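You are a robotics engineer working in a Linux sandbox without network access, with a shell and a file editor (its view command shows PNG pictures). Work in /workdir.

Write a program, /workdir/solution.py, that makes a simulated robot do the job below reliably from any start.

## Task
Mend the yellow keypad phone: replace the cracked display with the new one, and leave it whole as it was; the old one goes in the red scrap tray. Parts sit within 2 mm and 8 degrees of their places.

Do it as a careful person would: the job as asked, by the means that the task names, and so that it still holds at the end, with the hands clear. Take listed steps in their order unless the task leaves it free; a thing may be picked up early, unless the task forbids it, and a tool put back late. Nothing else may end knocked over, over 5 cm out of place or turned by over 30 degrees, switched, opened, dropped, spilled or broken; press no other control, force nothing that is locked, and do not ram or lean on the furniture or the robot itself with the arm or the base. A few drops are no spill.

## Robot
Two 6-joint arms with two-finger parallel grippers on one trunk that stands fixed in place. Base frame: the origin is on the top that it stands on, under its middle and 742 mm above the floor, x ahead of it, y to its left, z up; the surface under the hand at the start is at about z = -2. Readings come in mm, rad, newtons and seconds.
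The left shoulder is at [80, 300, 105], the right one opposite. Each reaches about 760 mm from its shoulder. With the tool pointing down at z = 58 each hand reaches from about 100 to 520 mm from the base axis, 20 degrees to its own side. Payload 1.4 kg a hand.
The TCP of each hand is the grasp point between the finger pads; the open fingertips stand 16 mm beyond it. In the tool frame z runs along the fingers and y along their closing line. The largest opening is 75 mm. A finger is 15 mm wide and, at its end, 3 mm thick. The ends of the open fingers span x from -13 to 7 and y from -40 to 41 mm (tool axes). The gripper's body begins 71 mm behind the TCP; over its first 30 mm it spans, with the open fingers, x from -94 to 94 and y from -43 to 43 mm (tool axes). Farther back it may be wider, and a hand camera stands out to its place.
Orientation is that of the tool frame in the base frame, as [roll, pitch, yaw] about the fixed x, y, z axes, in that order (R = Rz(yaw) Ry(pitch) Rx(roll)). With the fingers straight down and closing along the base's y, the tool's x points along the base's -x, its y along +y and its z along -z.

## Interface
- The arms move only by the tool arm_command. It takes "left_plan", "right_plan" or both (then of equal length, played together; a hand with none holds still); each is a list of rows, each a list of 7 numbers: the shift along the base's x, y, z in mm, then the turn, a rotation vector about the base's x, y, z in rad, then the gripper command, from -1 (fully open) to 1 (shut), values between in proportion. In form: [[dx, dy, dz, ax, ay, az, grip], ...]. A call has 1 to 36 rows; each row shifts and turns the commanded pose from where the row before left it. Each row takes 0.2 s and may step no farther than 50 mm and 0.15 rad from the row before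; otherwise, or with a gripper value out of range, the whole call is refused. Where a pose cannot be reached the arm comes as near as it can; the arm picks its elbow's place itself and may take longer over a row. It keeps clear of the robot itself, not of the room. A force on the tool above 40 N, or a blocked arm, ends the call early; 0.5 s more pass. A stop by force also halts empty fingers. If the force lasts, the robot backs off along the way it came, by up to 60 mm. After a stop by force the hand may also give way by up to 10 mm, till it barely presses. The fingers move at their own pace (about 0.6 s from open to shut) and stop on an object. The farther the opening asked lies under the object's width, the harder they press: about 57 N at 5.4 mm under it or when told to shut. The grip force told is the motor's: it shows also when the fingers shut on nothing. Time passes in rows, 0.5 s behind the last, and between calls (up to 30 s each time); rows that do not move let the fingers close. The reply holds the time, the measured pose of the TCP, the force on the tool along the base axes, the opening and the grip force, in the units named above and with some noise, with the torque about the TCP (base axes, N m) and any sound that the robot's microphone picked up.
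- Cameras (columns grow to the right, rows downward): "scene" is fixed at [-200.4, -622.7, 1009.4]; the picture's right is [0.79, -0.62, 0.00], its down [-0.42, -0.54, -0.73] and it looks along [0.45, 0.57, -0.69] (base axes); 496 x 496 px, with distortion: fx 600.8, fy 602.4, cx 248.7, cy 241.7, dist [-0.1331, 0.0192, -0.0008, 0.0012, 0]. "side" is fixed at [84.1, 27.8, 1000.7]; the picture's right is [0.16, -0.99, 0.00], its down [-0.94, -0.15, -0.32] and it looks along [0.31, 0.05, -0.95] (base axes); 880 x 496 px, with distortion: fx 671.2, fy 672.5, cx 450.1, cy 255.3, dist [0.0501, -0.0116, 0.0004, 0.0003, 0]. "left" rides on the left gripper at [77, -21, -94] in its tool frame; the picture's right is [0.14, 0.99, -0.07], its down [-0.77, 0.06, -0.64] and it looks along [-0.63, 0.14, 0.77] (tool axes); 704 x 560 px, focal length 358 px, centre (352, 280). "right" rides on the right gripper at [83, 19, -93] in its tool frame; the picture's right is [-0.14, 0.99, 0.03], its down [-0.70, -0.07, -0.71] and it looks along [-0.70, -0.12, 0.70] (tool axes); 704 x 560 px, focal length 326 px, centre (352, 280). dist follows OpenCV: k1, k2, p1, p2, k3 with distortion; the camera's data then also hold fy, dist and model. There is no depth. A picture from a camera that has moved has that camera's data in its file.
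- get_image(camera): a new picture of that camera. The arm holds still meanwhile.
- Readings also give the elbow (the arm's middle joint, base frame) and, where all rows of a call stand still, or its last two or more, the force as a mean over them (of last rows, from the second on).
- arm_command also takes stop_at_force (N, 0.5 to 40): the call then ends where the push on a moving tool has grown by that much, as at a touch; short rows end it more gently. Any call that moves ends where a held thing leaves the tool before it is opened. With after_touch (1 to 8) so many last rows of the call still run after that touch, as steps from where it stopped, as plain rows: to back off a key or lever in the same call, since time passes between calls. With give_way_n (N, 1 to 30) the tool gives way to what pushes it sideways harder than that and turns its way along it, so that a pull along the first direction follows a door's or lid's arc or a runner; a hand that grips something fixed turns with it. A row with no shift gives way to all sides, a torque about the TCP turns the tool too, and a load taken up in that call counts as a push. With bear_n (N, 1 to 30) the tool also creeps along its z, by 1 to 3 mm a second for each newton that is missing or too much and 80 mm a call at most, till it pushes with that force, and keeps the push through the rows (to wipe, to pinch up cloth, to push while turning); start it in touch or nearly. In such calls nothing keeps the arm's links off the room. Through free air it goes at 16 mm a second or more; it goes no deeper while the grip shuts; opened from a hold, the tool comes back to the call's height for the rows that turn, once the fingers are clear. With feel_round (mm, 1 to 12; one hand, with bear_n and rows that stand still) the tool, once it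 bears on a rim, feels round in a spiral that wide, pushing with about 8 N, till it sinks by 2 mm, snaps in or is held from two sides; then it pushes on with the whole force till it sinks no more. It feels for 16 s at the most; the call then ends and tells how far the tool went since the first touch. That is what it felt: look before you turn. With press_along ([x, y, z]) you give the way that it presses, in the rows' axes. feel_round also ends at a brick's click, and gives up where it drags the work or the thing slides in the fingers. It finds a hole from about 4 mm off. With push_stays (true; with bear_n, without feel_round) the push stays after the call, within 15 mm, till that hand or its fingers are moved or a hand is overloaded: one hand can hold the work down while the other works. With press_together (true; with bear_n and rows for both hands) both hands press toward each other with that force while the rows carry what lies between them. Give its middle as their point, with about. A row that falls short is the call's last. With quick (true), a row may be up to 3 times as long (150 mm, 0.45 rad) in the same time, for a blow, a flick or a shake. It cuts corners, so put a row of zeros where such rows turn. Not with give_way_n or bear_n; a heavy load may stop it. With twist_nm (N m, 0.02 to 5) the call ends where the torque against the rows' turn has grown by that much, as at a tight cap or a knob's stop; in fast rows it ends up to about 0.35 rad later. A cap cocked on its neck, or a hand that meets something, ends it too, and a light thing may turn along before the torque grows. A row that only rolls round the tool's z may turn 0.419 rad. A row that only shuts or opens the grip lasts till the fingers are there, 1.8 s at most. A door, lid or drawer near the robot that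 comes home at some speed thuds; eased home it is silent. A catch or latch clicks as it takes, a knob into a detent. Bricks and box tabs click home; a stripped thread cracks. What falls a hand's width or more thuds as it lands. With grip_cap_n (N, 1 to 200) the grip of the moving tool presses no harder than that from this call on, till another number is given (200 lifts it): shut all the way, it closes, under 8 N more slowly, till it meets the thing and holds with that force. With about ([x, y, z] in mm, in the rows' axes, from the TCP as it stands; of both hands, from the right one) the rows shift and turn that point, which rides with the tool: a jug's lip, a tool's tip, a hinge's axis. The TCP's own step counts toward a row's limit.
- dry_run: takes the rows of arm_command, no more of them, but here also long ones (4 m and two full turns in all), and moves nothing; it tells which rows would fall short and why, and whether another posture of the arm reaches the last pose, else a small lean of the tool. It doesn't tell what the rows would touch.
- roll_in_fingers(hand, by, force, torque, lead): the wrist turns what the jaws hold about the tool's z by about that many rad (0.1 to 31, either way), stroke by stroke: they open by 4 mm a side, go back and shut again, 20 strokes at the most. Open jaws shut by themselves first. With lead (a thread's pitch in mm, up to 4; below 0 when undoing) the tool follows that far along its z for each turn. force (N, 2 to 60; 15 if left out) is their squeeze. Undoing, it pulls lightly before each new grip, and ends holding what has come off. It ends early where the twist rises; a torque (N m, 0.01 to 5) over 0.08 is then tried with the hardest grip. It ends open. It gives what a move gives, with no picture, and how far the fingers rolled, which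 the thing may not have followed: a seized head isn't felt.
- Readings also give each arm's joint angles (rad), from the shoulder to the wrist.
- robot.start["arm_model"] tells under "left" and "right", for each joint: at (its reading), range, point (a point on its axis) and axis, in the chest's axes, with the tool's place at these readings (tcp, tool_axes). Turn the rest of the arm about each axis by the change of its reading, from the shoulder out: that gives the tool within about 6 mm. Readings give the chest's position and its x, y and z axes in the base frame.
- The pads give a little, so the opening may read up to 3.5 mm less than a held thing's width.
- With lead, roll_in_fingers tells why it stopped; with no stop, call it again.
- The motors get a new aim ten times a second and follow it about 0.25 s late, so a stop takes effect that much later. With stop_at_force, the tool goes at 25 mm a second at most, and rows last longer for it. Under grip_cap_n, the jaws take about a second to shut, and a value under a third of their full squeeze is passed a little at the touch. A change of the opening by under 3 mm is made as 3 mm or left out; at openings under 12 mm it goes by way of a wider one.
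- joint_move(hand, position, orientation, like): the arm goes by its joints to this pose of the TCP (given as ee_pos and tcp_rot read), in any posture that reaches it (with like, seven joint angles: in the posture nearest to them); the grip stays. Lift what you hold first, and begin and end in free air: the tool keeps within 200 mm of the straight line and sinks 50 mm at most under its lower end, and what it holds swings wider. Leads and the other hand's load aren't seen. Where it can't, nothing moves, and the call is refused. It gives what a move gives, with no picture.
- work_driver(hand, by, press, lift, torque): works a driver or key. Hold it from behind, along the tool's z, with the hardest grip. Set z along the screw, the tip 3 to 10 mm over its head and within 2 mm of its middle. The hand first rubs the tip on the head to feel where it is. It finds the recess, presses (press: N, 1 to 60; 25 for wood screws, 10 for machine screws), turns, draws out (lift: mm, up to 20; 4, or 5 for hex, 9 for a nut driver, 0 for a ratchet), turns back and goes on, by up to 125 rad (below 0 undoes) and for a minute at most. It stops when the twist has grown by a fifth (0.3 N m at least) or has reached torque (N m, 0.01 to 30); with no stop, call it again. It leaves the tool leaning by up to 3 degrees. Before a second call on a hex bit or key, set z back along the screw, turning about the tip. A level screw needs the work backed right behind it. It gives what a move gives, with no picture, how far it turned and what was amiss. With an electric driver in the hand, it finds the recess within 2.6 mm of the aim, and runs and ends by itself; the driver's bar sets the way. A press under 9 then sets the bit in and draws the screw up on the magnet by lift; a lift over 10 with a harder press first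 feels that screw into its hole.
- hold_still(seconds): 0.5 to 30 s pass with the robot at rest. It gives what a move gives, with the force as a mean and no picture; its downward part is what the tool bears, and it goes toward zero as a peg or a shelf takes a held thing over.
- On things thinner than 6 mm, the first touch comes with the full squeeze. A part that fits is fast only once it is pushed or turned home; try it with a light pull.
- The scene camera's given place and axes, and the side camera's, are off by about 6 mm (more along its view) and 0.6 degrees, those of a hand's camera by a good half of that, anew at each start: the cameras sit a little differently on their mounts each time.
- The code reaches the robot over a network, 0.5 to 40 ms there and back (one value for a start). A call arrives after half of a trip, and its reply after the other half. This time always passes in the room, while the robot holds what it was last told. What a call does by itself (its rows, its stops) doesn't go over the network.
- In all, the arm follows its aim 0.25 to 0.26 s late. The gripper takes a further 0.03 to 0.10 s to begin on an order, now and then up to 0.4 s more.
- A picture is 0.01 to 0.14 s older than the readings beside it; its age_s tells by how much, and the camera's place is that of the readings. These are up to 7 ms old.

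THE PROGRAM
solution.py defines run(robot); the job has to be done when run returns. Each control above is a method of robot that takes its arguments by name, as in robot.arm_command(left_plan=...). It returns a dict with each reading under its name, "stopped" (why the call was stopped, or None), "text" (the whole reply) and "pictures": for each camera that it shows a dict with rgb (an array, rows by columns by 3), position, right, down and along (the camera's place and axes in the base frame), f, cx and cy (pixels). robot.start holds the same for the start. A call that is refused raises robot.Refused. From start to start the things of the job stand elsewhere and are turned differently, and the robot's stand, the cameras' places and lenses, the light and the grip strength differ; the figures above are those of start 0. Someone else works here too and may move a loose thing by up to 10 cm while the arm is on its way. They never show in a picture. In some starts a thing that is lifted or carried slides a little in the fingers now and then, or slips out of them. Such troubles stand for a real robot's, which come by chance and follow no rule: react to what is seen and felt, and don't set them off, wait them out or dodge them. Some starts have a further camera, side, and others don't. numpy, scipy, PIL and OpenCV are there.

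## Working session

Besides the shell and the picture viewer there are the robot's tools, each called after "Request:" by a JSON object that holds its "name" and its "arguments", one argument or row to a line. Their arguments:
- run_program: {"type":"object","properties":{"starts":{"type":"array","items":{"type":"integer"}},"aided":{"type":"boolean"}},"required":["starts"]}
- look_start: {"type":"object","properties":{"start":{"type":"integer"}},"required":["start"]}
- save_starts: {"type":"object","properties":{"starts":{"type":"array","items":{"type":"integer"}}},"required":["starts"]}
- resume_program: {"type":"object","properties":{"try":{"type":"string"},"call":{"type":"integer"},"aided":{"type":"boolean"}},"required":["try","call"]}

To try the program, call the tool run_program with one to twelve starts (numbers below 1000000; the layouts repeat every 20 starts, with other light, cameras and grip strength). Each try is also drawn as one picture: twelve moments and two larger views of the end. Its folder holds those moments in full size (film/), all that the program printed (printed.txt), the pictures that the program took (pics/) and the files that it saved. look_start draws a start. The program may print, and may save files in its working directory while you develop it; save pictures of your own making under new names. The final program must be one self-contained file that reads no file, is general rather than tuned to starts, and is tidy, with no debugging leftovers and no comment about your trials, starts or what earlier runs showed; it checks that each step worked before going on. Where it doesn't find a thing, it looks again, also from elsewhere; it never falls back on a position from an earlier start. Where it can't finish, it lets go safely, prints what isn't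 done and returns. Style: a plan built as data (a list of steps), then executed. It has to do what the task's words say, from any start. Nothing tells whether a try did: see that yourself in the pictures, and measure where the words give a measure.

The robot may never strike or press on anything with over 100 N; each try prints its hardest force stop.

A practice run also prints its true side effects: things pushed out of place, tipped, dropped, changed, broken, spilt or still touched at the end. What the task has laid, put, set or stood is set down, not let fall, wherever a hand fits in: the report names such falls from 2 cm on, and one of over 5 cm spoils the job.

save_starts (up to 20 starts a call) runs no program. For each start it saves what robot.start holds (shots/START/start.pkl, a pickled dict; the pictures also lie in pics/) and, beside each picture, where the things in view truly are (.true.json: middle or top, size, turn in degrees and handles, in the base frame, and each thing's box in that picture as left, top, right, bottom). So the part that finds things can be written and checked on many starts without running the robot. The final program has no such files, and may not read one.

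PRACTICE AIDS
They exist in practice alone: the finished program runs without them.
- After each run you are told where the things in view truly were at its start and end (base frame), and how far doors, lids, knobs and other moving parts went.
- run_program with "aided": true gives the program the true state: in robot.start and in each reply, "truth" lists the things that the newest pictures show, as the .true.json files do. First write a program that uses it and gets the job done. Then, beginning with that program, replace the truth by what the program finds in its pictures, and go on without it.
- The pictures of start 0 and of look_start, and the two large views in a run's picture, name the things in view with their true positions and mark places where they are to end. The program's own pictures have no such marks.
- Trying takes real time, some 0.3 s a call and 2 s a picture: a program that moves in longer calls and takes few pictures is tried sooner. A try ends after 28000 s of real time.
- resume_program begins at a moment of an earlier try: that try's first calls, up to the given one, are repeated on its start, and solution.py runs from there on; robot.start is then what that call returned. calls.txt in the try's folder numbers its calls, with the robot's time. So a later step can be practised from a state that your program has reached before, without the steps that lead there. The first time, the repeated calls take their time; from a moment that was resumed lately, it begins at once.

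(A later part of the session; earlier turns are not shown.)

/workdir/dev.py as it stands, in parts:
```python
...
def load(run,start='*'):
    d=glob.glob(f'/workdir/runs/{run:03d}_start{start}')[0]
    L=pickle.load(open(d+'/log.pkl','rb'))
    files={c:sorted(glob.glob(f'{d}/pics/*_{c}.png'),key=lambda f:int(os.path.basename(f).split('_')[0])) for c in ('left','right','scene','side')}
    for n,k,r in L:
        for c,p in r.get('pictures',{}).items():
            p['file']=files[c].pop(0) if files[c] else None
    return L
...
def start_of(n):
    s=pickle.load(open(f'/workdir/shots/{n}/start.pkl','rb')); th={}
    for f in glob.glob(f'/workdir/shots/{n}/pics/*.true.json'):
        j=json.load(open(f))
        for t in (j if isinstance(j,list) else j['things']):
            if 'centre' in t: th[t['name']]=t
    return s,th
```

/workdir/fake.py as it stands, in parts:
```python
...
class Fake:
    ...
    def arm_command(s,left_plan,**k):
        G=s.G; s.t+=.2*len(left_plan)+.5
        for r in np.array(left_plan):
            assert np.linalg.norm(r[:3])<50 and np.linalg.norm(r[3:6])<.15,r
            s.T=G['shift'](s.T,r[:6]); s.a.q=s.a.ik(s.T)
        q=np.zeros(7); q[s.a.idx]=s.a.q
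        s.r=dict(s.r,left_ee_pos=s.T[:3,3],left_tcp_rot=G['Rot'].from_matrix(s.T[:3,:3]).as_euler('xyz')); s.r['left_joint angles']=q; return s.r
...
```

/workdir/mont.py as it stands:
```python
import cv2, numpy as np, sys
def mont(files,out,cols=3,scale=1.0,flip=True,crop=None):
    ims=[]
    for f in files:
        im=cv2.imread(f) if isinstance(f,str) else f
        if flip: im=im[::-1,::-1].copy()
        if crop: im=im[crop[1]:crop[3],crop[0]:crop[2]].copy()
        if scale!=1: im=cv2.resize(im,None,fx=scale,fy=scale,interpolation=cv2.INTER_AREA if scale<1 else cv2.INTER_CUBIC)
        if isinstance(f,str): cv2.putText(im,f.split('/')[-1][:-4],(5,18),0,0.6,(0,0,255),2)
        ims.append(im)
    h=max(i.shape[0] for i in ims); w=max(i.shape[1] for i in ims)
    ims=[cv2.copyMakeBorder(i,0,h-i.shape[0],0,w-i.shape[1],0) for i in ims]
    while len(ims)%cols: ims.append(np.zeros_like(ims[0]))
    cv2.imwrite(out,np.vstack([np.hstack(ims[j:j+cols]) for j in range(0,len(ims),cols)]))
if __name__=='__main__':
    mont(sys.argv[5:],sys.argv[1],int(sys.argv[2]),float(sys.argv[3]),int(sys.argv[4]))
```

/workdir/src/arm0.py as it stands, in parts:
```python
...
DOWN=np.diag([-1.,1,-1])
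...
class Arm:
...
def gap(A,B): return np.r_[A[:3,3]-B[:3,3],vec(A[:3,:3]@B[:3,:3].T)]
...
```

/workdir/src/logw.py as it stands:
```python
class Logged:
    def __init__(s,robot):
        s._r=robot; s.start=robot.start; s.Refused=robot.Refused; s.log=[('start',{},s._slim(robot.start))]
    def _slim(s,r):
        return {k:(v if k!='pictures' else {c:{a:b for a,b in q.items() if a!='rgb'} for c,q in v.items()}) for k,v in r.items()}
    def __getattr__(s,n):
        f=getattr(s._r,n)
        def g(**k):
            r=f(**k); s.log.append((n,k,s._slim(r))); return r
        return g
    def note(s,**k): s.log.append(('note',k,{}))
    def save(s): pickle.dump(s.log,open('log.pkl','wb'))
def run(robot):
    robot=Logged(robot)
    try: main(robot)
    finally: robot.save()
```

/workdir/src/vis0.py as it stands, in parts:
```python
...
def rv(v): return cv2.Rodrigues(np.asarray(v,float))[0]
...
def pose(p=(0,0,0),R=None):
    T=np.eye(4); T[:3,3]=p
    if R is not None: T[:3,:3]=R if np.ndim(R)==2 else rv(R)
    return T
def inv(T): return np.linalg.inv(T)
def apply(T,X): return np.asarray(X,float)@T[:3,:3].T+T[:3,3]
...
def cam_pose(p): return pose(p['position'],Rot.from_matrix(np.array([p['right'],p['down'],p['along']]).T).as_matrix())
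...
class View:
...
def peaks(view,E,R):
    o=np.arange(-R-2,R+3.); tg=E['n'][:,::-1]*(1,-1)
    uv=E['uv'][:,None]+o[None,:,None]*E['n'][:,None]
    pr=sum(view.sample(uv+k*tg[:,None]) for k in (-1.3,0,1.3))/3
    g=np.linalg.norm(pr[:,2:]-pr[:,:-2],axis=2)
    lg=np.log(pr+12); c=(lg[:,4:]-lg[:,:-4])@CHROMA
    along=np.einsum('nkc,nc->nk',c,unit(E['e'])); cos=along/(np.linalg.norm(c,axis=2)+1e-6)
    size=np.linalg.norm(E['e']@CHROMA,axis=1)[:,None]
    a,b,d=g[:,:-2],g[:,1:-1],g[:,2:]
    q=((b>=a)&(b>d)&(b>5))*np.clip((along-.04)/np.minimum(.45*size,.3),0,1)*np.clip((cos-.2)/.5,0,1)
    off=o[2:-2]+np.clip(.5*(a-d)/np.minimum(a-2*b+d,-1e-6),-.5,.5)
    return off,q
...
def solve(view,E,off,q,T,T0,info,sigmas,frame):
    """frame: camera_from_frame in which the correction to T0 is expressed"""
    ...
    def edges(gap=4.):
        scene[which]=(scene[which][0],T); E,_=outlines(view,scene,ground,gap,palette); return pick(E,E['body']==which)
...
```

```bash
cd /workdir && cat > tmp/a.py <<'EOF'
from dev import *
exec(open('src/vis0.py').read())
ims=[]
for n in range(20):
    s,th=start_of(n); c=th['yellow phone cover']; TJ=pose((*c['centre'][:2],0),(0,0,np.radians(c['yaw']+90)))
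    f=lambda p:np.round(apply(inv(TJ),p)[:2]).astype(int).tolist()
    print(n,'base',f([60,300,0]),'tray',f(th['red scrap tray']['centre']),th['red scrap tray']['yaw']-c['yaw'],'disp',f(th['new display']['centre']),th['new display']['yaw']-c['yaw'])
    if n in (0,6,8,9,16,17):
        p=s['pictures']['scene']; x,y=np.meshgrid(np.arange(620,0,-2.),np.arange(560,-240,-2.),indexing='ij')
        X=apply(inv(cam_pose(p)),np.c_[x.ravel(),y.ravel(),0*x.ravel()])
        uv=cv2.projectPoints(X,np.zeros(3),np.zeros(3),np.array([[p['f'],0,p['cx']],[0,p['fy'],p['cy']],[0,0,1]]),np.array(p['dist']))[0].reshape(*x.shape,2).astype(np.float32)
        im=cv2.remap(p['rgb'][:,:,::-1],uv[...,0],uv[...,1],cv2.INTER_CUBIC)
        for r in (170,400): cv2.circle(im,(130,280),r//2,(255,255,255))
        ims.append(im)
mont(ims,'tmp/m.png',3,1,False); print({k:v for k,v in p.items() if k!='rgb'})
print({(str(s['pictures'][c].get('model')),len(s['pictures'][c].get('dist',[]))) for s in [start_of(n)[0] for n in range(20)] for c in ('scene','side')})
EOF
python tmp/a.py
```

```text
0 base [-295, 77] tray [75, 149] -7.0 disp [69, -158] -4.0
1 base [-269, 164] tray [107, 147] 13.0 disp [34, -112] 11.0
2 base [-326, 140] tray [68, 165] -9.0 disp [76, -128] 2.0
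3 base [-344, 179] tray [94, 114] 174.0 disp [62, -158] -9.0
4 base [-287, 151] tray [62, 164] -2.0 disp [107, -128] -9.0
5 base [-306, 105] tray [90, 171] 3.0 disp [80, -109] 0.0
6 base [-132, 167] tray [105, 138] -5.0 disp [76, -161] -6.0
7 base [-240, 194] tray [80, 165] 2.0 disp [110, -114] 4.0
8 base [-144, 148] tray [94, 165] 4.0 disp [86, -136] -7.0
9 base [-146, 106] tray [91, 165] 2.0 disp [82, -143] -3.0
10 base [-255, 201] tray [93, 162] -6.0 disp [63, -146] 3.0
11 base [-318, 150] tray [69, 100] -4.0 disp [106, -113] -3.0
12 base [-336, 161] tray [97, 134] -5.0 disp [80, -150] 5.0
13 base [-240, 122] tray [73, 129] -2.0 disp [21, -125] 4.0
14 base [-337, 193] tray [102, 128] -12.0 disp [65, -156] 1.0
15 base [-275, 145] tray [107, 147] -7.0 disp [-17, -122] -16.0
16 base [-197, 158] tray [93, 129] 2.0 disp [103, -139] -1.0
17 base [-326, 140] tray [107, 133] 8.0 disp [95, -138] 0.0
18 base [-238, 183] tray [102, 150] 19.0 disp [52, -152] -7.0
19 base [-229, 179] tray [65, 143] -19.0 disp [88, -142] -12.0
{'position': array([-115.1, -503. ,  652.7]), 'right': array([ 0.753, -0.658,  0.   ]), 'down': array([-0.362, -0.414, -0.835]), 'along': array([ 0.549,  0.629, -0.55 ]), 'f': 523.7, 'cx': 247.2, 'cy': 236.7, 'fy': 523.5, 'dist': array([-0.143,  0.037, -0.001, -0.001,  0.   ]), 'model': 'radial', 'age_s': 0.043}
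{('radial', 5)}
```

View /workdir/tmp/m.png

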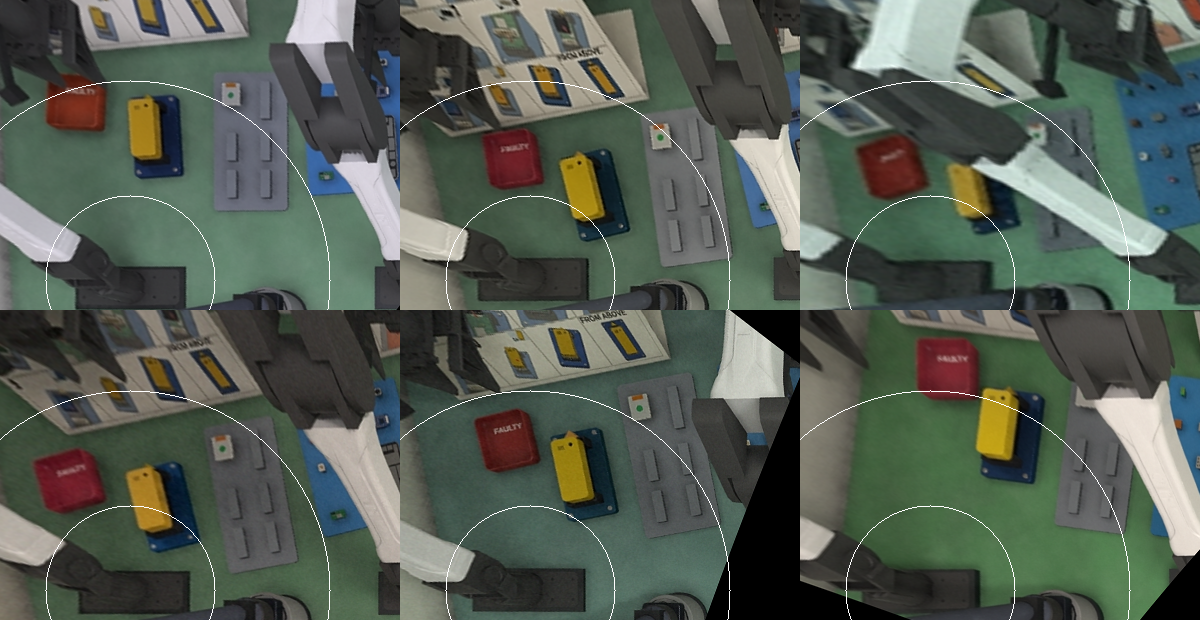

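```bash
cd /workdir && cat > src/ex8.py <<'EOF'
def main(robot):
    a=Arm(robot,'left'); seen={}
    def ok(x,y,yaw,z=16):
        V=pose((330,220,80),DOWN); T=pose((x,y,z+45),rv([0,0,yaw])@DOWN); U=pose((x,y,z),T[:3,:3])
        rows=[[*map(float,gap(B,A)),-.6] for A,B in ((a.aim,V),(V,T),(T,U))]
        r=robot.dry_run(left_plan=rows); import re
        key=re.sub(r'[-\d.]+','#',r['text'])[:60]
        if key not in seen: seen[key]=(len(seen),r)
        return str(seen[key][0])
    ok(300,300,0)
    for ang in (0,-50,40):
        for r in (110,125,140,155,170,185):
            print(ang,r,' '.join(ok(60+r*np.cos(np.radians(ang)),300+r*np.sin(np.radians(ang)),np.radians(ang+d)) for d in (-90,-60,-30,0,30,60,90)))
    for x in (190,170,150,130,110):
        print(x,' '.join(ok(x,y,0) for y in (140,100,60,20,-20,-60)))
    for k,(i,r) in seen.items(): print(i,{k:str(v)[:330] for k,v in r.items()})
EOF
cat src/vis0.py src/mod0.py src/arm0.py src/logw.py src/ex8.py > solution.py
```

```text
(no output)
```

Request:
{"name": "run_program", "arguments": {
  "starts": [6],
  "aided": true
}}

```text
start 6: the program ran to its end; ended at 0 s after 157 calls; force stops 0; side effects: none; picture: runs/025_start6/film.png
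truly, at the start (base frame, mm): new display middle [341.0, 32.0, 9.0], turned -82.0 degrees; keypad phone front middle [228.0, 170.0, 25.0], turned -76.0 degrees; yellow phone cover middle [228.0, 170.0, 30.0], turned -76.0 degrees; red scrap tray top [297.0, 329.0, -1.0], turned -81.0 degrees; red scrap tray middle [297.0, 329.0, 5.0], turned -81.0 degrees; small main board middle [390.0, -250.0, 8.0], turned -76.0 degrees; rear camera middle [451.0, -254.0, 9.0], turned -76.0 degrees; phone earpiece middle [440.0, -208.0, 8.0], turned -76.0 degrees; large shield middle [373.0, -181.0, 8.0], turned -76.0 degrees; blue parts mat middle [326.0, -213.0, 1.0], turned -76.0 degrees; small phone frame middle [277.0, -279.0, 9.0], turned -76.0 degrees; leaflet middle [477.0, 281.0, 123.0], turned -79.0 degrees; front camera middle [429.0, -163.0, 9.0], turned -76.0 degrees; sim reader middle [311.0, -193.0, 8.0], turned -76.0 degrees; vibration motor middle [259.0, -206.0, 8.0], turned -76.0 degrees; small shield middle [361.0, -131.0, 8.0], turned -76.0 degrees
truly, at the end (base frame, mm): new display middle [341.0, 32.0, 9.0], turned -82.0 degrees; keypad phone front middle [228.0, 170.0, 25.0], turned -76.0 degrees; yellow phone cover middle [228.0, 170.0, 30.0], turned -76.0 degrees; red scrap tray top [297.0, 329.0, -1.0], turned -81.0 degrees; red scrap tray middle [297.0, 329.0, 5.0], turned -81.0 degrees; small main board middle [390.0, -250.0, 8.0], turned -76.0 degrees; rear camera middle [451.0, -254.0, 9.0], turned -76.0 degrees; phone earpiece middle [440.0, -208.0, 8.0], turned -76.0 degrees; large shield middle [373.0, -181.0, 8.0], turned -76.0 degrees; blue parts mat middle [326.0, -213.0, 1.0], turned -76.0 degrees; small phone frame middle [277.0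, -279.0, 9.0], turned -76.0 degrees; leaflet middle [477.0, 281.0, 123.0], turned -79.0 degrees; front camera middle [429.0, -163.0, 9.0], turned -76.0 degrees; sim reader middle [311.0, -193.0, 8.0], turned -76.0 degrees; vibration motor middle [259.0, -206.0, 8.0], turned -76.0 degrees; small shield middle [361.0, -131.0, 8.0], turned -76.0 degrees
 2 1 1 0 0 1
-50 140 2 2 2 1 0 0 0
-50 155 0 0 2 2 0 0 0
-50 170 0 0 0 0 0 0 0
-50 185 0 0 0 0 0 0 0
40 110 1 1 1 1 2 1 1
40 125 1 0 1 1 0 2 1
40 140 0 0 1 1 0 0 2
40 155 0 0 2 2 0 0 0
40 170 0 0 0 0 0 0 0
40 185 0 0 0 0 0 0 0
190 0 0 0 0 0 0
170 0 0 0 0 0 0
150 0 0 0 0 0 0
130 0 0 0 0 0 0
110 0 0 0 2 0 0
0 {'stopped': 'None', 'text': 'every row is in reach', 'every row is in reach': '', 'truth': "[{'name': 'new display', 'centre': [341.0, 32.0, 9.0], 'size': [36.0, 47.0, 4.0], 'yaw': -82.0, 'tilt': 0, 'foot_top_z': [7.0, 11.0]}, {'name': 'keypad phone front', 'centre': [228.0, 170.0, 25.0], 'size': [50.0, 117.0, 10.0], 'yaw': -76.0, 'tilt': 0, 'foot_top_z': [20.0, 30.0]}, {'name': 'yellow phone cover', 'centre': [228.0, ", 'pictures': '{}'}
1 {'stopped': 'None', 'text': "left hand would fall short: row 2, 3 (row 2: the arm would meet the robot's body; short by 19.0 mm and 0.175 rad; no clear posture reaches the last pose from here; it does with the tool turned by [0.0, 0.524, 0.0] rad about the base axes)", 'left hand would fall short': "row 2, 3 (row 2: the arm would meet the robot's body; short by 19.0 mm and 0.175 rad; no clear posture reaches the last pose from here; it does with the tool turned by [0.0, 0.524, 0.0] rad about the base axes)", 'truth': "[{'name': 'new display', 'centre': [341.0, 32.0, 9.0], 'size': [36.0, 47.0, 4.0], 'yaw': -82.0, 'tilt': 0, 'foot_top_z': [7.0, 11.0]}, {'name': 'keypad phone front', 'centre':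 [228.0, 170.0, 25.0], 'size': [50.0, 117.0, 10.0], 'yaw': -76.0, 'tilt': 0, 'foot_top_z': [20.0, 30.0]}, {'name': 'yellow phone cover', 'centre': [228.0, ", 'pictures': '{}'}
2 {'stopped': 'None', 'text': "left hand would fall short: row 3 (row 3: the arm would meet the robot's body; short by 43.0 mm and 0.017 rad; no clear posture reaches the last pose from here; it does with the tool turned by [0.0, 0.262, 0.0] rad about the base axes)", 'left hand would fall short': "row 3 (row 3: the arm would meet the robot's body; short by 43.0 mm and 0.017 rad; no clear posture reaches the last pose from here; it does with the tool turned by [0.0, 0.262, 0.0] rad about the base axes)", 'truth': "[{'name': 'new display', 'centre': [341.0, 32.0, 9.0], 'size': [36.0, 47.0, 4.0], 'yaw': -82.0, 'tilt': 0, 'foot_top_z': [7.0, 11.0]}, {'name': 'keypad phone front', 'centre': [228.0, 170.0, 25.0], 'size': [50.0, 117.0, 10.0], 'yaw': -76.0, 'tilt': 0, 'foot_top_z': [20.0, 30.0]}, {'name': 'yellow phone cover', 'centre': [228.0, ", 'pictures': '{}'}
```

```bash
cd /workdir && head -12 runs/025_start6/printed.txt; python - <<'EOF'
from dev import *
L=load(21)
for n,k,r in L:
    if 'heard' in r.get('text',''): print({a:b for a,b in r.items() if a not in('truth','text','pictures')}); break
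EOF
python mont.py tmp/m.png 2 1 0 shots/6/pics/000_scene.png shots/6/pics/000_side.png
```

```text
0 110 1 1 1 1 0 1 1
0 125 2 0 1 1 0 0 1
0 140 0 0 2 1 0 0 0
0 155 0 0 2 2 0 0 0
0 170 0 0 0 0 0 0 0
0 185 0 0 0 0 0 0 0
-50 110 1 1 1 1 0 1 1
-50 125 2 2 1 1 0 0 1
-50 140 2 2 2 1 0 0 0
-50 155 0 0 2 2 0 0 0
-50 170 0 0 0 0 0 0 0
-50 185 0 0 0 0 0 0 0
{'stopped': None, 'time': 622.7, 'left_ee_pos': [354.4, 245.5, 51.8], 'left_tcp_rot': [3.133, -0.032, -3.016], 'left_contact_force': [-1.7, -0.2, 13.8], 'left_wrist_torque': [0.14, -0.1, -0.02], 'left_opening': 15.5, 'left_grip_force': 0.1, 'left_joint angles': [0.145, 0.328, 0.0, 1.74, 1.105, 1.571, 0.269], 'left_elbow': [164.1, 285.1, 355.0], 'right_ee_pos': [398.5, -291.8, 121.7], 'right_tcp_rot': [3.121, -0.013, 3.131], 'right_contact_force': [-0.2, 0.0, 0.0], 'right_wrist_torque': [-0.01, -0.02, 0.01], 'right_opening': 75.1, 'right_grip_force': 0.1, 'right_joint angles': [0.01, 0.447, 0.0, 1.29, 1.417, 1.55, 0.021], 'right_elbow': [194.0, -299.0, 343.1], "left joints allow a turn about the tool's z of": [2.443, -1.745], 'chest position': [0.0, -0.0, 105.0], 'chest axes': [[1.0, 0.0, 0.0002], [0.0, 1.0, 0.0001], [-0.0002, -0.0001, 1.0]], 'heard': 'snap'}
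```

View /workdir/tmp/m.png

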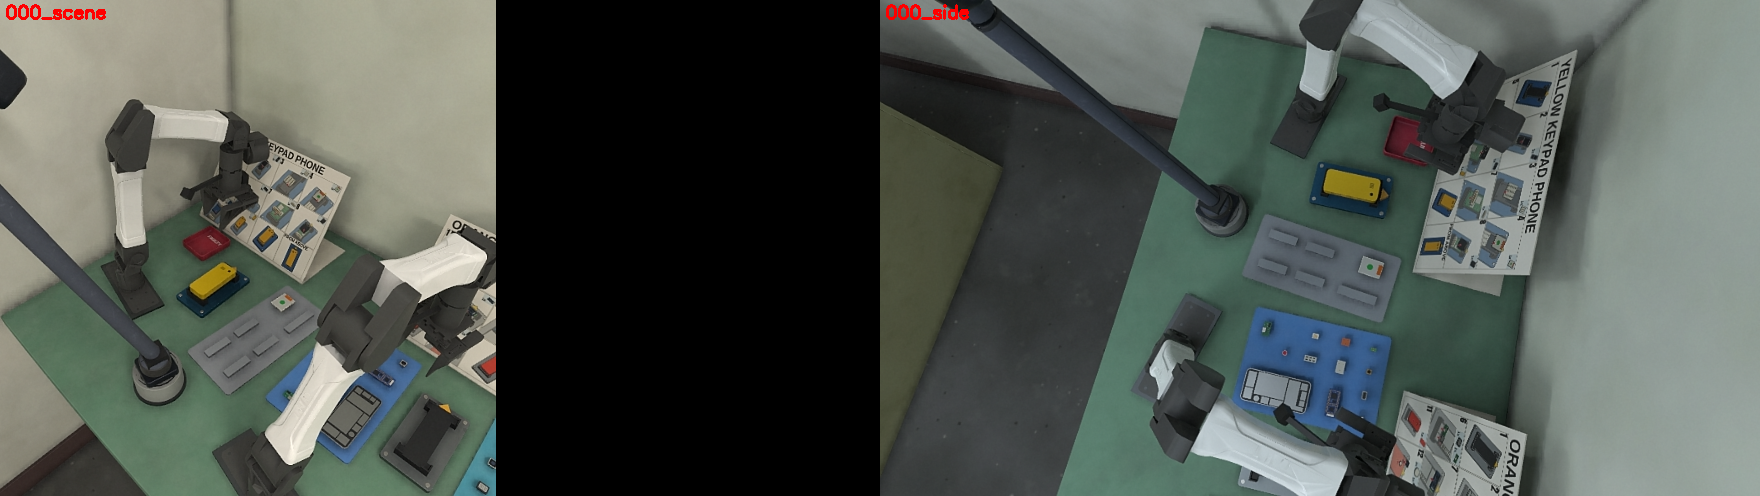

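```bash
mkdir -p /workdir/prog && cd /workdir/prog && cat > a_head.py <<'EOF'
"""Replace the cracked display of the yellow keypad phone.

The left hand does the whole job under its own camera.  Things are found by
matching simple solid models to the picture, and since the arm's readings are
off by millimetres and degrees, every exact move is corrected by what is seen.

Lengths are in mm, angles in rad, forces in N.  A pose is a 4x4 matrix.  The
"hand" frame lies between the fingertips; it has the base's axes when the
fingers point straight down.
"""
from collections import namedtuple
from dataclasses import dataclass
from types import SimpleNamespace

import cv2
import numpy as np
from numpy.linalg import inv, norm
from scipy.spatial.transform import Rotation

# Each step is a method of Job and the part that it works on.
# The board travels together with the battery and its cradle.
PLAN = [
    ("calibrate", "camera"),
    ("measure", "phone"),
    ("survey", "bench"),
    ("park", "cover"),
    ("park", "antenna"),
    ("park", "speaker"),
    ("park", "board"),
    ("scrap", "cracked display"),
    ("lay_in", "new display"),
    ("mount", "board"),
    ("snap_on", "speaker"),
    ("snap_on", "antenna"),
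    ("snap_on", "cover"),
]
ATTEMPTS = 7


class Mishap(Exception):
    """A step did not work out; it may be tried again."""


# ---------------------------------------------------------------- poses

def pose(position=(0, 0, 0), turn=(0, 0, 0)):
    """Pose from a position and a rotation vector or matrix."""
    turn = np.asarray(turn, float)
    result = np.eye(4)
    result[:3, :3] = turn if turn.ndim == 2 else cv2.Rodrigues(turn)[0]
    result[:3, 3] = position
    return result


def pose_from_axes(position, axes):
    return pose(position, Rotation.from_matrix(np.transpose(axes)).as_matrix())


def apply(frame, points):
    return np.asarray(points, float) @ frame[:3, :3].T + frame[:3, 3]


def difference(to, origin):
    """Shift and rotation vector, in base axes, that lead from origin to `to`."""
    turn = Rotation.from_matrix(to[:3, :3] @ origin[:3, :3].T)
    return np.r_[to[:3, 3] - origin[:3, 3], turn.as_rotvec()]


def offset(frame, origin):
    """Shift and rotation vector of a frame in the axes of origin."""
    return difference(inv(origin) @ frame, np.eye(4))


def shifted(frame, step):
    return pose(frame[:3, 3] + step[:3], (pose(turn=step[3:]) @ frame)[:3, :3])


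def raised(frame, height):
    return pose((0, 0, height)) @ frame


def at_height(frame, z):
    return raised(frame, z - frame[2, 3])


def heading(frame):
    return np.arctan2(frame[1, 0], frame[0, 0])


def levelled(frame):
    return pose(frame[:3, 3], (0, 0, heading(frame)))


def tilt(frame):
    return np.arccos(min(frame[2, 2], 1))


def distance(a, b):
    """Distance between two frames, seen from above."""
    return norm(a[:2, 3] - b[:2, 3])


EOF
cat > b_models.py <<'EOF'
# ---------------------------------------------------------------- models

# Only the differences between these colours are used, so a cast does no harm.
COLOURS = {
    "ground": (98, 127, 116), "blue": (30, 58, 115), "steel": (150, 155, 155),
    "black": (36, 38, 40), "slate": (62, 64, 70), "grey": (140, 145, 142),
    "white": (185, 190, 188), "yellow": (180, 140, 25), "gold": (135, 110, 50),
    "orange": (160, 95, 30), "red": (138, 40, 30), "green": (45, 135, 80),
    "board": (30, 100, 60), "battery": (30, 75, 145), "finger": (40, 46, 45),
    "rib": (108, 140, 128), "shade": (78, 102, 93),
}

# A convex solid.  Its outline counts by `weight`; higher layers hide lower ones.
Solid = namedtuple("Solid", "corners colour weight layer moves", defaults=(1, 0, False))


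def prism(outline, z0, z1):
    return np.array([(x, y, z) for z in (z0, z1) for x, y in outline], float)


def slab(x0, x1, half_width, z0, z1, radius=0.0, y=0.0):
    """Box with rounded upright edges."""
    side = half_width - radius
    centres = [(x1 - radius, side), (x0 + radius, side),
               (x0 + radius, -side), (x1 - radius, -side)]
    arc = np.linspace(0, np.pi / 2, 6 if radius else 1)
    return prism([(cx + radius * np.cos(a), y + cy + radius * np.sin(a))
                  for k, (cx, cy) in enumerate(centres) for a in arc + k * np.pi / 2], z0, z1)


def disc(x, y, radius, z, thickness=0.0):
    return slab(x - radius, x + radius, radius, z - thickness, z, radius, y)


def layer(number, *solids):
    return [Solid(*solid)._replace(layer=number) for solid in solids]


# The phone's parts as they sit in the jig, at nominal size: the origin is on the
# table under the phone's middle, and x points to the jig's arrow.
JIG = layer(
    0,
    (slab(-79.9, 79.4, 45.3, 0, 10.05, 5.8), "blue"),
    *[(disc(x, y, 3.9, 10.85, 0.8), "steel", 2) for x in (-71, 71.1) for y in (-36.55, 36.55)],
    (prism([(61, 11), (61, -11), (79, 0)], 10, 20), "yellow", 0),
    (slab(43.2, 59.4, 27.8, 10.05, 27.6), "black", 0.5),
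    (slab(-50, 50, 20, 10.05, 27.6), "black", 0),
    (slab(-59.4, -43.2, 27.8, 10.05, 27.6), "black"),
    (slab(-53, 53, 21.7, 25.6, 27.2, 7), "slate", 0),
    (slab(-43, -5, 18, 28.8, 29.6, 1.5), "white"),
    *[(disc(-37.9 + 7 * i, y, 2, 29.6), "grey", 0.3) for i in range(5) for y in (-11, 0, 11)])
DISPLAY = layer(
    1,
    (slab(-1.05, 42.75, 17.05, 26.35, 30.15, 1), "white"),
    (slab(34.5, 42.75, 10, 30.15, 30.15), "orange"))
GREEN_DOT = layer(1, (disc(18.5, 0, 5.8, 30.15), "green"))
RED_CROSS = layer(1, *[
    (prism([(5.5, 10.1 * s), (7.2, 12 * s), (31.9, -10.1 * s), (30.2, -12 * s)], 30.15, 30.15),
     "red") for s in (1, -1)])
BOARD = layer(
    2,
    (slab(-51.5, 51.5, 20.5, 30.4, 31.55, 4.3), "board"),
    (slab(44.2, 49.5, 10, 31.55, 31.55), "white"),
) + layer(
    4,
    (slab(-33.4, 27.3, 20.5, 30.4, 34), "black", 0),
    (slab(-29.4, 23.4, 16.95, 33.3, 38.1, 1), "battery"),
    *[(slab(17.8, 22.1, 1.5, 38.1, 38.1, y=y), "gold") for y in (-5, 0, 5)])
SPEAKER = layer(
    3,
    (slab(27.5, 51.2, 20.35, 31.55, 37.85, 3), "black"),
    (disc(38.95, 7, 6.6, 37.85), "steel"),
    (disc(38.95, 7, 4.9, 37.85), "slate"),
    (disc(41.95, -11, 3.1, 37.85), "steel"),
    (disc(41.95, -11, 1.7, 37.85), "black"))
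ANTENNA = layer(
    5,
    (slab(-51.6, -34.55, 20.5, 31.55, 37.7, 3.1), "white"),
    (slab(-48, -46, 16, 37.8, 37.8), "gold"),
    (slab(-48, -39, 1, 37.8, 37.8, y=15), "gold"),
    (slab(-43, -41, 12, 37.8, 37.8, y=-4), "gold"))
COVER = layer(
    6,
    (slab(-55, 55, 23.57, 25.6, 39.8, 8), "yellow"),
    (disc(42.15, -10.95, 3.25, 39.8), "black"))

# The tray and a rib of the parts mat, each about the middle of the face that bears things.
TRAY = layer(0, (slab(-46, 46, 44, -4, 17, 9), "red"))
RIB = layer(0, (slab(-34, 34, 12.5, 0, 0, 3), "shade"), (slab(-30, 30, 8.8, 0, 0), "rib"))

# One finger in the hand frame, with its inner face at y = 0, and the gripper above it.
FINGER = np.array([
    (-5.6, 0, 0), (-5.9, 2.7, -0.1), (5.7, 0, 0.2), (12.7, 0, 8.8), (19.1, 0.1, 16.1),
    (-5.9, 0.5, 27.8), (-6, 7.55, 27.3), (-6, 23.7, 65.8), (-6, 3, 72.8), (56.7, 2.65, 58.2)])
FINGER_ROOT = np.vstack([FINGER[7:] - (0, 0, 5), slab(-15, 61, 20, 78, 82, y=17)])
GRIPPER_BODY = slab(-21, 81, 60, 78, 101)


def hand_model(opening):
    pieces = ((FINGER[:7], 1), (FINGER[4:], 1), (FINGER_ROOT, 0))
    fingers = [((corners + (0, opening / 2, 0)) * (1, side, 1), "finger", weight)
               for side in (-1, 1) for corners, weight in pieces]
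    return layer(9, *fingers, (GRIPPER_BODY, "finger", 0))


def placed(solids, frame, moves=False):
    return [s._replace(corners=apply(frame, s.corners), moves=moves) for s in solids]


@dataclass(eq=False)
class Thing:
    """Something on the bench.  Its pose is that of the model's point `origin`."""
    name: str
    model: list
    origin: tuple = (0, 0, 0)
    rests_at: float = 0.0       # usual height of the origin above the table
    tips: float = 0.0           # height of the fingertips above the origin in a good grip
    leeway: float = 0.0         # by how much that height may be missed
    squeeze: float = 0.0
    entry: float = 0.0          # height above its seat at which it is clear of it
    rib_places: tuple = (0,)    # where along a rib it may be laid
    seated: bool = False
    fallen: bool = False
    scale: float = 1.0
    pose: np.ndarray = None

    @property
    def solids(self):
        return [s._replace(corners=(s.corners - self.origin) * self.scale) for s in self.model]

    @property
    def extent(self):
        """Half length, half width and height."""
        return np.vstack([s.corners for s in self.solids]).max(axis=0)


def phone_parts():
    display = dict(origin=(20.85, 0, 26.35), tips=1.7, leeway=1.0, squeeze=14, entry=4)
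    module = dict(tips=2.2, leeway=1.6, squeeze=35, entry=6, rib_places=(-16, 16), seated=True)
    return [
        Thing("cover", COVER, (0, 0, 25.6), tips=5.5, leeway=3, squeeze=35, entry=16,
              rib_places=(-14,), seated=True),
        Thing("antenna", ANTENNA, (-43.1, 0, 31.55), **module),
        Thing("speaker", SPEAKER, (39.35, 0, 31.55), **module),
        Thing("board", BOARD, (-3, 0, 30.4), tips=-1.4, leeway=1.3, squeeze=45, entry=7,
              seated=True),
        Thing("cracked display", DISPLAY + RED_CROSS, seated=True, **display),
        Thing("new display", DISPLAY + GREEN_DOT, rests_at=11, **display),
    ]


EOF
cat > c_vision.py <<'EOF'
# ---------------------------------------------------------------- vision

# Halves the part of a colour difference that light and shade can explain.
HUE_FIRST = np.eye(3, dtype=np.float32) - np.float32(0.5 / 3)


def tone(rgb):
    """Colour on a scale where differences do not depend on exposure or cast."""
    return np.log(np.asarray(rgb, np.float32) + 12) @ HUE_FIRST


class View:
    """A picture together with the pose of the camera that took it."""

    def __init__(self, picture, camera):
        self.camera = camera
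        self.image = cv2.GaussianBlur(np.asarray(picture["rgb"], np.float32), (0, 0), 0.7)
        self.size = np.array(self.image.shape[1::-1])
        self.focal = float(picture["f"])
        self.centre = np.array([picture["cx"], picture["cy"]]) - 0.5

    def project(self, points):
        """Pixels and depths of points."""
        local = apply(inv(self.camera), points)
        depth = np.maximum(local[..., 2], 1)
        return local[..., :2] / depth[..., None] * self.focal + self.centre, depth

    def inside(self, pixels, margin=4):
        return ((pixels > margin) & (pixels < self.size - 1 - margin)).all(axis=-1)

    def colours(self, pixels):
        return cv2.remap(self.image, pixels.astype(np.float32), None, cv2.INTER_LINEAR,
                         borderMode=cv2.BORDER_REPLICATE)

    def paint(self, solids):
        """Function that tells which solid (counted from 1) is seen at given pixels."""
        labels = np.zeros(self.size[::-1], np.uint8)
        for number, solid in enumerate(solids, 1):
            pixels, depth = self.project(solid.corners)
            if depth.max() > 15:
                fill(labels, pixels, number)

        def seen_at(pixels):
            index = np.clip(np.round(pixels), 0, self.size - 1).astype(int)
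            return labels[index[..., 1], index[..., 0]]
        return seen_at

    def ground_plan(self, points, screens):
        """Tones at a grid of points, and which of them are not hidden by the screens."""
        pixels, depth = self.project(points)
        visible = self.inside(pixels) & (depth > 15) & (self.paint(screens)(pixels) == 0)
        visible = cv2.erode(visible.astype(np.uint8), np.ones((3, 3), np.uint8)) > 0
        return tone(self.colours(pixels)), visible


def fill(image, points, value):
    hull = cv2.convexHull(points.astype(np.float32))
    cv2.fillConvexPoly(image, np.round(hull * 16).astype(np.int32), value, cv2.LINE_8, 4)


def outline(view, scene, spacing=4.0):
    """Visible points on the outlines of the solids that move, with the contrast expected there."""
    scene = sorted(scene, key=lambda solid: solid.layer)
    rows = [np.zeros((0, 7))]
    for number, solid in enumerate(scene, 1):
        if not (solid.moves and solid.weight):
            continue
        pixels, depth = view.project(solid.corners)
        if depth.min() < 15:
            continue
        first = cv2.convexHull(pixels.astype(np.float32), returnPoints=False)[:, 0]
        second = np.roll(first, -1)
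        sides = pixels[second] - pixels[first]
        lengths = norm(sides, axis=1) + 1e-9
        run = np.r_[0, np.cumsum(lengths)]
        count = int(np.clip(run[-1] / spacing, 12, 400))
        along = (np.arange(count) + 0.5) * run[-1] / count
        side = np.searchsorted(run, along) - 1
        a, b, share = first[side], second[side], (along - run[side]) / lengths[side]
        share = (share * depth[a] / (share * depth[a] + (1 - share) * depth[b]))[:, None]
        rows.append(np.c_[solid.corners[a] * (1 - share) + solid.corners[b] * share,
                          sides[side, ::-1] * (1, -1) / lengths[side, None],
                          np.tile((number, solid.weight), (count, 1))])
    rows = np.vstack(rows)
    points, normals, own = rows[:, :3], rows[:, 3:5], rows[:, 5].astype(int)
    pixels = view.project(points)[0]
    seen_at = view.paint(scene)
    deep, within, beside, beyond = (seen_at(pixels + d * normals) for d in (-2.5, -1, 2, 3.5))
    tones = tone([COLOURS["ground"]] + [COLOURS[solid.colour] for solid in scene])
    contrast = tones[beside] - tones[own]
    strength = norm(contrast, axis=1)
    keep = ((deep <= own) & (within == own) & (beside < own) & (beyond < own)
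            & view.inside(pixels) & (strength > 0.15))
    return SimpleNamespace(points=points[keep], pixels=pixels[keep], normals=normals[keep],
                           weights=rows[keep, 6], strength=strength[keep], view=view,
                           contrast=contrast[keep] / strength[keep, None])


def edges_nearby(line, reach):
    """Offsets and qualities of the picture's edges along each normal of an outline."""
    steps = np.arange(-reach - 2, reach + 3.0)
    pixels = line.pixels[:, None] + steps[:, None] * line.normals[:, None]
    tangents = line.normals[:, None, ::-1] * (1, -1)
    profile = sum(line.view.colours(pixels + d * tangents) for d in (-1.3, 0, 1.3)) / 3
    slope = norm(profile[:, 2:] - profile[:, :-2], axis=2)
    before, here, after = slope[:, :-2], slope[:, 1:-1], slope[:, 2:]
    change = tone(profile[:, 4:]) - tone(profile[:, :-4])
    wanted = np.einsum("nkc,nc->nk", change, line.contrast)
    quality = ((here >= before) & (here > after) & (here > 5)) * 1.0
    quality *= np.clip((wanted - 0.04) / np.minimum(0.45 * line.strength[:, None], 0.3), 0, 1)
    quality *= np.clip(2 * wanted / (norm(change, axis=2) + 1e-6) - 0.4, 0, 1)
    fraction = 0.5 * (before - after) / np.minimum(before - 2 * here + after, -1e-6)
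    return steps[2:-2] + np.clip(fraction, -0.5, 0.5), quality


def edges_afar(line, reach):
    """Like edges_nearby, from the shift, turn and zoom that suit the whole outline best."""
    tones = tone(cv2.GaussianBlur(line.view.image, (0, 0), 1.3))
    slopes = np.dstack([cv2.Sobel(tones, -1, 1, 0), cv2.Sobel(tones, -1, 0, 1)]) / 8
    spokes = (line.pixels - line.pixels.mean(axis=0)) @ (1, 1j)
    changes = 0.035 * (np.arange(-2, 3) if reach > 30 else np.arange(-1, 2))
    warps = np.array([spokes * (zoom + 1j * turn) for zoom in changes for turn in changes])
    warps = np.stack([warps.real, warps.imag], axis=-1)
    half, rim = reach // 2, int(np.abs(warps).max() / 2) + 1
    size, pad = 2 * half + 1, 2 * (half + rim)
    slopes = np.pad(slopes, ((pad, pad), (pad, pad), (0, 0)))
    probes = (line.normals[:, :, None] * line.contrast[:, None]).reshape(-1, 6).astype(np.float32)
    corners = np.round(warps / 2).astype(int) + rim
    votes = np.zeros((len(warps), size, size), np.float32)
    for i, (u, v) in enumerate(np.round(line.pixels).astype(int)):
        window = slopes[v:v + 2 * pad + 1:2, u:u + 2 * pad + 1:2]
        vote = np.clip(window @ probes[i] / 0.05 - 0.1, 0, 1) * float(line.weights[i])
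        for tally, (column, row) in zip(votes, corners[:, i]):
            tally += vote[row:row + size, column:column + size]
    best, row, column = np.unravel_index(votes.argmax(), votes.shape)
    moves = warps[best] + 2 * (np.array([column, row]) - half)
    return (moves * line.normals).sum(axis=1)[:, None], np.full((len(moves), 1), 1e5)


def fit(sights, pivot, spread, reach=0):
    """Move the solids that move until their outlines lie on the edges in the pictures.

    sights are pairs of a view and a scene; spread tells how far the solids may be
    expected to shift along and turn about the axes of pivot; reach is the width of
    the first search in pixels.  Gives the moved pivot and the share of the outline found.
    """
    prior = np.diag(np.asarray(spread, float) ** -2)
    stages = [(edges_afar, reach, 6, (1e3,) * 4)] if reach else []
    stages += [(edges_nearby, 7, 4, (6, 4, 3, 2, 2)), (edges_nearby, 4, 4, (2, 1.5, 1.2, 1.2))]
    frame = pivot
    for find_edges, width, spacing, blurs in stages:
        motion, matches = frame @ inv(pivot), []
        for view, scene in sights:
            moved = [placed([s], motion, True)[0] if s.moves else s for s in scene]
            line = outline(view, moved, spacing)
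            if len(line.points) < 15:
                return pivot, 0.0
            matches.append((line, apply(inv(frame), line.points), *find_edges(line, width)))
        for blur in blurs:
            matrix, pull, shares = prior.copy(), -prior @ offset(frame, pivot), []
            for line, local, offsets, quality in matches:
                view = line.view
                pixels, depth = view.project(apply(frame, local))
                misses = offsets - ((pixels - line.pixels) * line.normals).sum(axis=1)[:, None]
                trust = quality / (1 + (misses / blur) ** 2) ** 2
                best = np.arange(len(trust)), trust.argmax(axis=1)
                slope = np.c_[line.normals * view.focal,
                              -(line.normals * (pixels - view.centre)).sum(axis=1)]
                slope = slope / depth[:, None] @ (inv(view.camera) @ frame)[:3, :3]
                slope = np.c_[slope, np.cross(local, slope)]
                weighted = slope.T * trust[best] * line.weights / blur ** 2
                matrix += weighted @ slope
                pull += weighted @ misses[best]
                found = (np.abs(misses[best]) < 1) & (quality[best] > 0.3)
                shares.append(np.average(found, weights=line.weights))
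            step = np.linalg.solve(matrix, pull)
            frame = frame @ pose(step[:3], step[3:])
    return frame, float(np.mean(shares))


def grid(centre, half, cell):
    """Level square grid of points; columns run along x and rows along y."""
    steps = np.arange(-int(half / cell), int(half / cell) + 1) * cell
    x, y = np.meshgrid(steps, steps)
    return np.dstack([x, y, 0 * x]) + centre


def likely_places(view, solids, near, radius, turns, screens, count=3, cell=1.5):
    """Scores and poses, best first, where the colours look like these solids lying level."""
    points = grid(near[:3, 3], radius + np.abs(solids[0].corners).max() + 8, cell)
    image, visible = view.ground_plan(points, screens)
    if not visible.any():
        return []
    visible = visible.astype(np.float32)
    image = (image - image[visible > 0].mean(axis=0)) * visible[..., None]
    channels, energy = cv2.split(image), (image ** 2).sum(axis=2)
    ray = near[:3, 3] - view.camera[:3, 3]

    def sums(values, stencil):
        return cv2.filter2D(values, -1, np.ascontiguousarray(stencil, np.float32),
                            borderType=cv2.BORDER_CONSTANT)

    solids, scores = sorted(solids, key=lambda solid: solid.layer), []
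    tones = tone([COLOURS["ground"]] + [COLOURS[solid.colour] for solid in solids])
    for turn in turns:
        shapes = [apply(pose(turn=(0, 0, heading(near) + turn)), s.corners) for s in solids]
        shapes = [(s[:, :2] - s[:, 2:] * ray[:2] / ray[2]) / cell for s in shapes]
        half = int(np.abs(np.vstack(shapes)).max()) + 5
        labels = np.zeros((2 * half + 1, 2 * half + 1), np.uint8)
        for number, shape in enumerate(shapes, 1):
            fill(labels, shape + half, number)
        mask = cv2.dilate(labels, np.ones((7, 7), np.uint8)) > 0
        model = (tones[labels] - tones[labels[mask]].mean(axis=0)) * mask[..., None]
        area = np.maximum(sums(visible, mask), 1)
        both, of_image = 0, sums(energy, mask)
        of_model = sums(visible, (model ** 2).sum(axis=2))
        for channel, wanted in zip(channels, cv2.split(model)):
            image_sum, model_sum = sums(channel, mask), sums(visible, wanted)
            both += sums(channel, wanted) - image_sum * model_sum / area
            of_image -= image_sum ** 2 / area
            of_model -= model_sum ** 2 / area
        of_model = np.maximum(of_model, 0.6 * (model ** 2).sum())
        scores.append(both / np.sqrt(np.maximum(of_image, 0.1 * of_model) * of_model))
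    best, which, places = np.max(scores, axis=0), np.argmax(scores, axis=0), []
    best[norm(points - near[:3, 3], axis=2) > radius] = 0
    for _ in range(count):
        peak = np.unravel_index(best.argmax(), best.shape)
        frame = pose(points[peak], (0, 0, heading(near) + turns[which[peak]]))
        places.append((float(best[peak]), frame))
        best[norm(points - points[peak], axis=2) < 42] = 0
    return places


class TableMap:
    """Where the table was bare when it was last seen."""
    CELL = 3.0

    def __init__(self, view, jig):
        self.points = grid(jig[:3, 3], 330, self.CELL)
        self.bare = np.zeros(self.points.shape[:2], bool)
        around_jig = apply(jig, slab(-100, 100, 60, 0, 0, 25))[None]
        pixels = view.project(around_jig)[0]
        self.colour = np.median(tone(view.colours(pixels))[view.inside(pixels)], axis=0)

    def update(self, view, screens):
        tones, visible = view.ground_plan(self.points, screens)
        visible &= norm(self.points - view.camera[:3, 3], axis=2) < 340
        change = cv2.blur(tones, (3, 3)) - self.colour
        alike = norm(change - change.mean(axis=2, keepdims=True), axis=2) < 0.16
        self.bare[visible] = alike[visible]

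    def is_bare(self, frame, half_length, half_width):
        x, y = np.meshgrid(np.linspace(-1, 1, 25) * half_length,
                           np.linspace(-1, 1, 17) * half_width)
        cells = (apply(frame, np.dstack([x, y, 0 * x])) - self.points[0, 0]) / self.CELL
        cells = np.clip(np.round(cells), 0, len(self.bare) - 1).astype(int)
        return self.bare[cells[..., 1], cells[..., 0]].mean() > 0.985


EOF
cat > d_arm.py <<'EOF'
# ---------------------------------------------------------------- arm

HAND_IN_TOOL = pose((1.4, 0, 15.8), np.diag([-1.0, 1.0, -1.0]))
FULL_OPENING = 75.0
STIFFNESS = np.array([80, 80, 80, 10, 10, 10]) * 1e3    # of the joints, N mm per rad
SWAY = np.array([1, 1, -1, 1, 1, 1])    # neighbouring joints sway against each other


class Arm:
    """The left arm, in terms of hand poses as its motors read them.

    The joints are soft and stick.  On long moves their aims therefore run ahead by
    what friction takes, and on exact ones they sway by just enough to break loose.
    """

    def __init__(self, robot):
        self.robot = robot
        model = robot.start["arm_model"]["left"]
        chest = np.array(robot.start["chest position"])
        self.used = [i for i, (low, high) in enumerate(model["range"]) if high > low]
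        self.zero = np.array(model["at"])[self.used]
        self.limits = np.array(model["range"])[self.used].T
        self.pivots = np.array(model["point"])[self.used] + chest
        self.axes = [axis / norm(axis) for axis in np.array(model["axis"])[self.used]]
        self.rest = pose_from_axes(model["tcp"] + chest, model["tool_axes"]) @ HAND_IN_TOOL
        self.base = pose(self.pivots[0])
        self.sounds = ""
        self.sag = np.zeros(6)
        self.width = FULL_OPENING
        self.read(robot.start)
        self.goal = self.commanded = self.pose

    def read(self, reply):
        turn = Rotation.from_euler("xyz", reply["left_tcp_rot"]).as_matrix()
        self.pose = pose(reply["left_ee_pos"], turn) @ HAND_IN_TOOL
        self.joints = np.array(reply["left_joint angles"])[self.used]
        self.opening = reply["left_opening"]
        self.sounds += str(reply.get("heard", ""))

    def forward(self, joints):
        """Hand pose and Jacobian at these joint angles."""
        frame, axes, pivots = np.eye(4), [], []
        for axis, pivot, angle in zip(self.axes, self.pivots, joints - self.zero):
            axes.append(frame[:3, :3] @ axis)
            pivots.append(apply(frame, pivot))
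            frame = frame @ pose(pivot, axis * angle) @ pose(-pivot)
        frame = frame @ self.rest
        return frame, np.c_[np.cross(axes, frame[:3, 3] - pivots), axes].T

    def inverse(self, goal, joints=None):
        joints = self.joints if joints is None else joints
        for _ in range(40):
            frame, jacobian = self.forward(joints)
            step = np.linalg.lstsq(jacobian, difference(goal, frame), rcond=None)[0]
            if np.abs(step).max() < 1e-5:
                return joints
            joints = joints + step * min(1, 0.25 / np.abs(step).max())
            joints[2] = max(joints[2], self.limits[0, 2])
        raise Mishap("a place is out of reach")

    def reaches(self, goal):
        """Whether the pose leaves play in every joint and keeps the elbow bent."""
        try:
            joints = self.inverse(goal)
        except Mishap:
            return False
        return joints[2] > 0.5 and np.all(np.abs(joints - self.limits.mean(axis=0))
                                          < np.ptp(self.limits, axis=0) / 2 - 0.06)

    def leaned(self, goal):
        """The pose with the fingers pointed outward by as little as it takes to reach it."""
        for lean in np.arange(0, 0.62, 0.03):
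            frame = goal @ pose(turn=(0, -lean, 0))
            if self.reaches(frame):
                return frame
        raise Mishap("a place is out of reach")

    def bearing(self, frame):
        return np.arctan2(*(frame - self.base)[1::-1, 3])

    def friction(self, frame):
        """How far each joint's aim must lead before the joint moves."""
        shoulder = np.clip(4 + 0.09 * distance(frame, self.base), 19, 43)
        return np.array([15, shoulder, 23, 28, 25, 20]) / 1000

    def give(self):
        """Joint offsets that make the hand pull upward by 1 N, and their height in mm."""
        upward = self.forward(self.joints)[1][2]
        return upward / STIFFNESS, upward @ (upward / STIFFNESS)

    def path(self, goal, pace):
        """Poses and joint angles on an arc round the base, from the last goal to this one."""
        start, whole = self.goal, difference(goal, self.goal)
        count = int(max(norm(whole[:3]), 250 * norm(whole[3:])) / pace) + 1
        polar = [(distance(f, self.base), self.bearing(f)) for f in (start, goal)]
        joints, way = self.joints, []
        for i, (radius, angle) in enumerate(np.linspace(*polar, count + 1)):
            frame = shifted(start, whole * i / count)
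            frame[:2, 3] = self.base[:2, 3] + radius * np.array([np.cos(angle), np.sin(angle)])
            joints = self.inverse(frame, joints)
            way.append((frame, joints))
        self.goal = goal
        return way

    def play(self, aims, **options):
        rows, to_tool = [], inv(HAND_IN_TOOL)
        for aim in aims:
            aim = np.clip(aim + self.sag, self.limits[0] + 0.025, self.limits[1] - 0.025)
            frame = self.forward(aim)[0]
            step = difference(frame @ to_tool, self.commanded @ to_tool)
            count = int(max(norm(step[:3]) / 49, norm(step[3:]) / 0.148)) + 1
            rows += [[*map(float, step / count), self.grip_value()]] * count
            self.commanded = frame
        for first in range(0, len(rows), 36):
            self.send(rows[first:first + 36], **options)

    def send(self, rows, **options):
        reply = self.robot.arm_command(left_plan=rows, **options)
        self.read(reply)
        if reply["stopped"]:
            self.goal = self.commanded = self.pose
            raise Mishap(f"the arm stopped ({reply['stopped']})")

    def grip_value(self):
        return float(1 - 2 * self.width / FULL_OPENING)

    def grip(self, width, squeeze=200):
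        self.width = min(width, FULL_OPENING)
        self.send([[0, 0, 0, 0, 0, 0, self.grip_value()]], grip_cap_n=squeeze)

    def travel(self, goal, pace=14):
        way = self.path(goal, pace)
        aims = [joints + 0.85 * self.friction(frame) * np.tanh((joints - before) / 5e-4)
                for (_, before), (frame, joints) in zip(way, way[1:])]
        self.play(aims + [aims[-1], aims[-1], way[-1][1]])

    def ease(self, goal, swing=(1.0, 1.0), strokes=2, pull=0.0, pace=2.5):
        """Creep to a pose, swaying, and sway on there; pull is an upward force to end with."""
        aims = [joints for _, joints in self.path(goal, pace)[1:]]
        swings = np.r_[np.ones(len(aims)), np.linspace(*swing, strokes)]
        swings *= (-1) ** np.arange(len(swings), 0, -1)
        aims = np.array(aims + [aims[-1]] * strokes) + pull * self.give()[0]
        swayed = aims + np.outer(swings, SWAY * self.friction(goal))
        self.play([*np.repeat(swayed, 2, axis=0), aims[-1]])

    def settle(self, goal):
        """Come to rest at a pose in free air, and learn how the joints sag there."""
        self.ease(goal, swing=(1.2, 0.75), strokes=8)
        miss = self.inverse(goal) - self.inverse(self.pose)
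        self.sag = np.clip(self.sag + 0.6 * miss, -0.03, 0.03)


EOF
```

```text
(no output)
```

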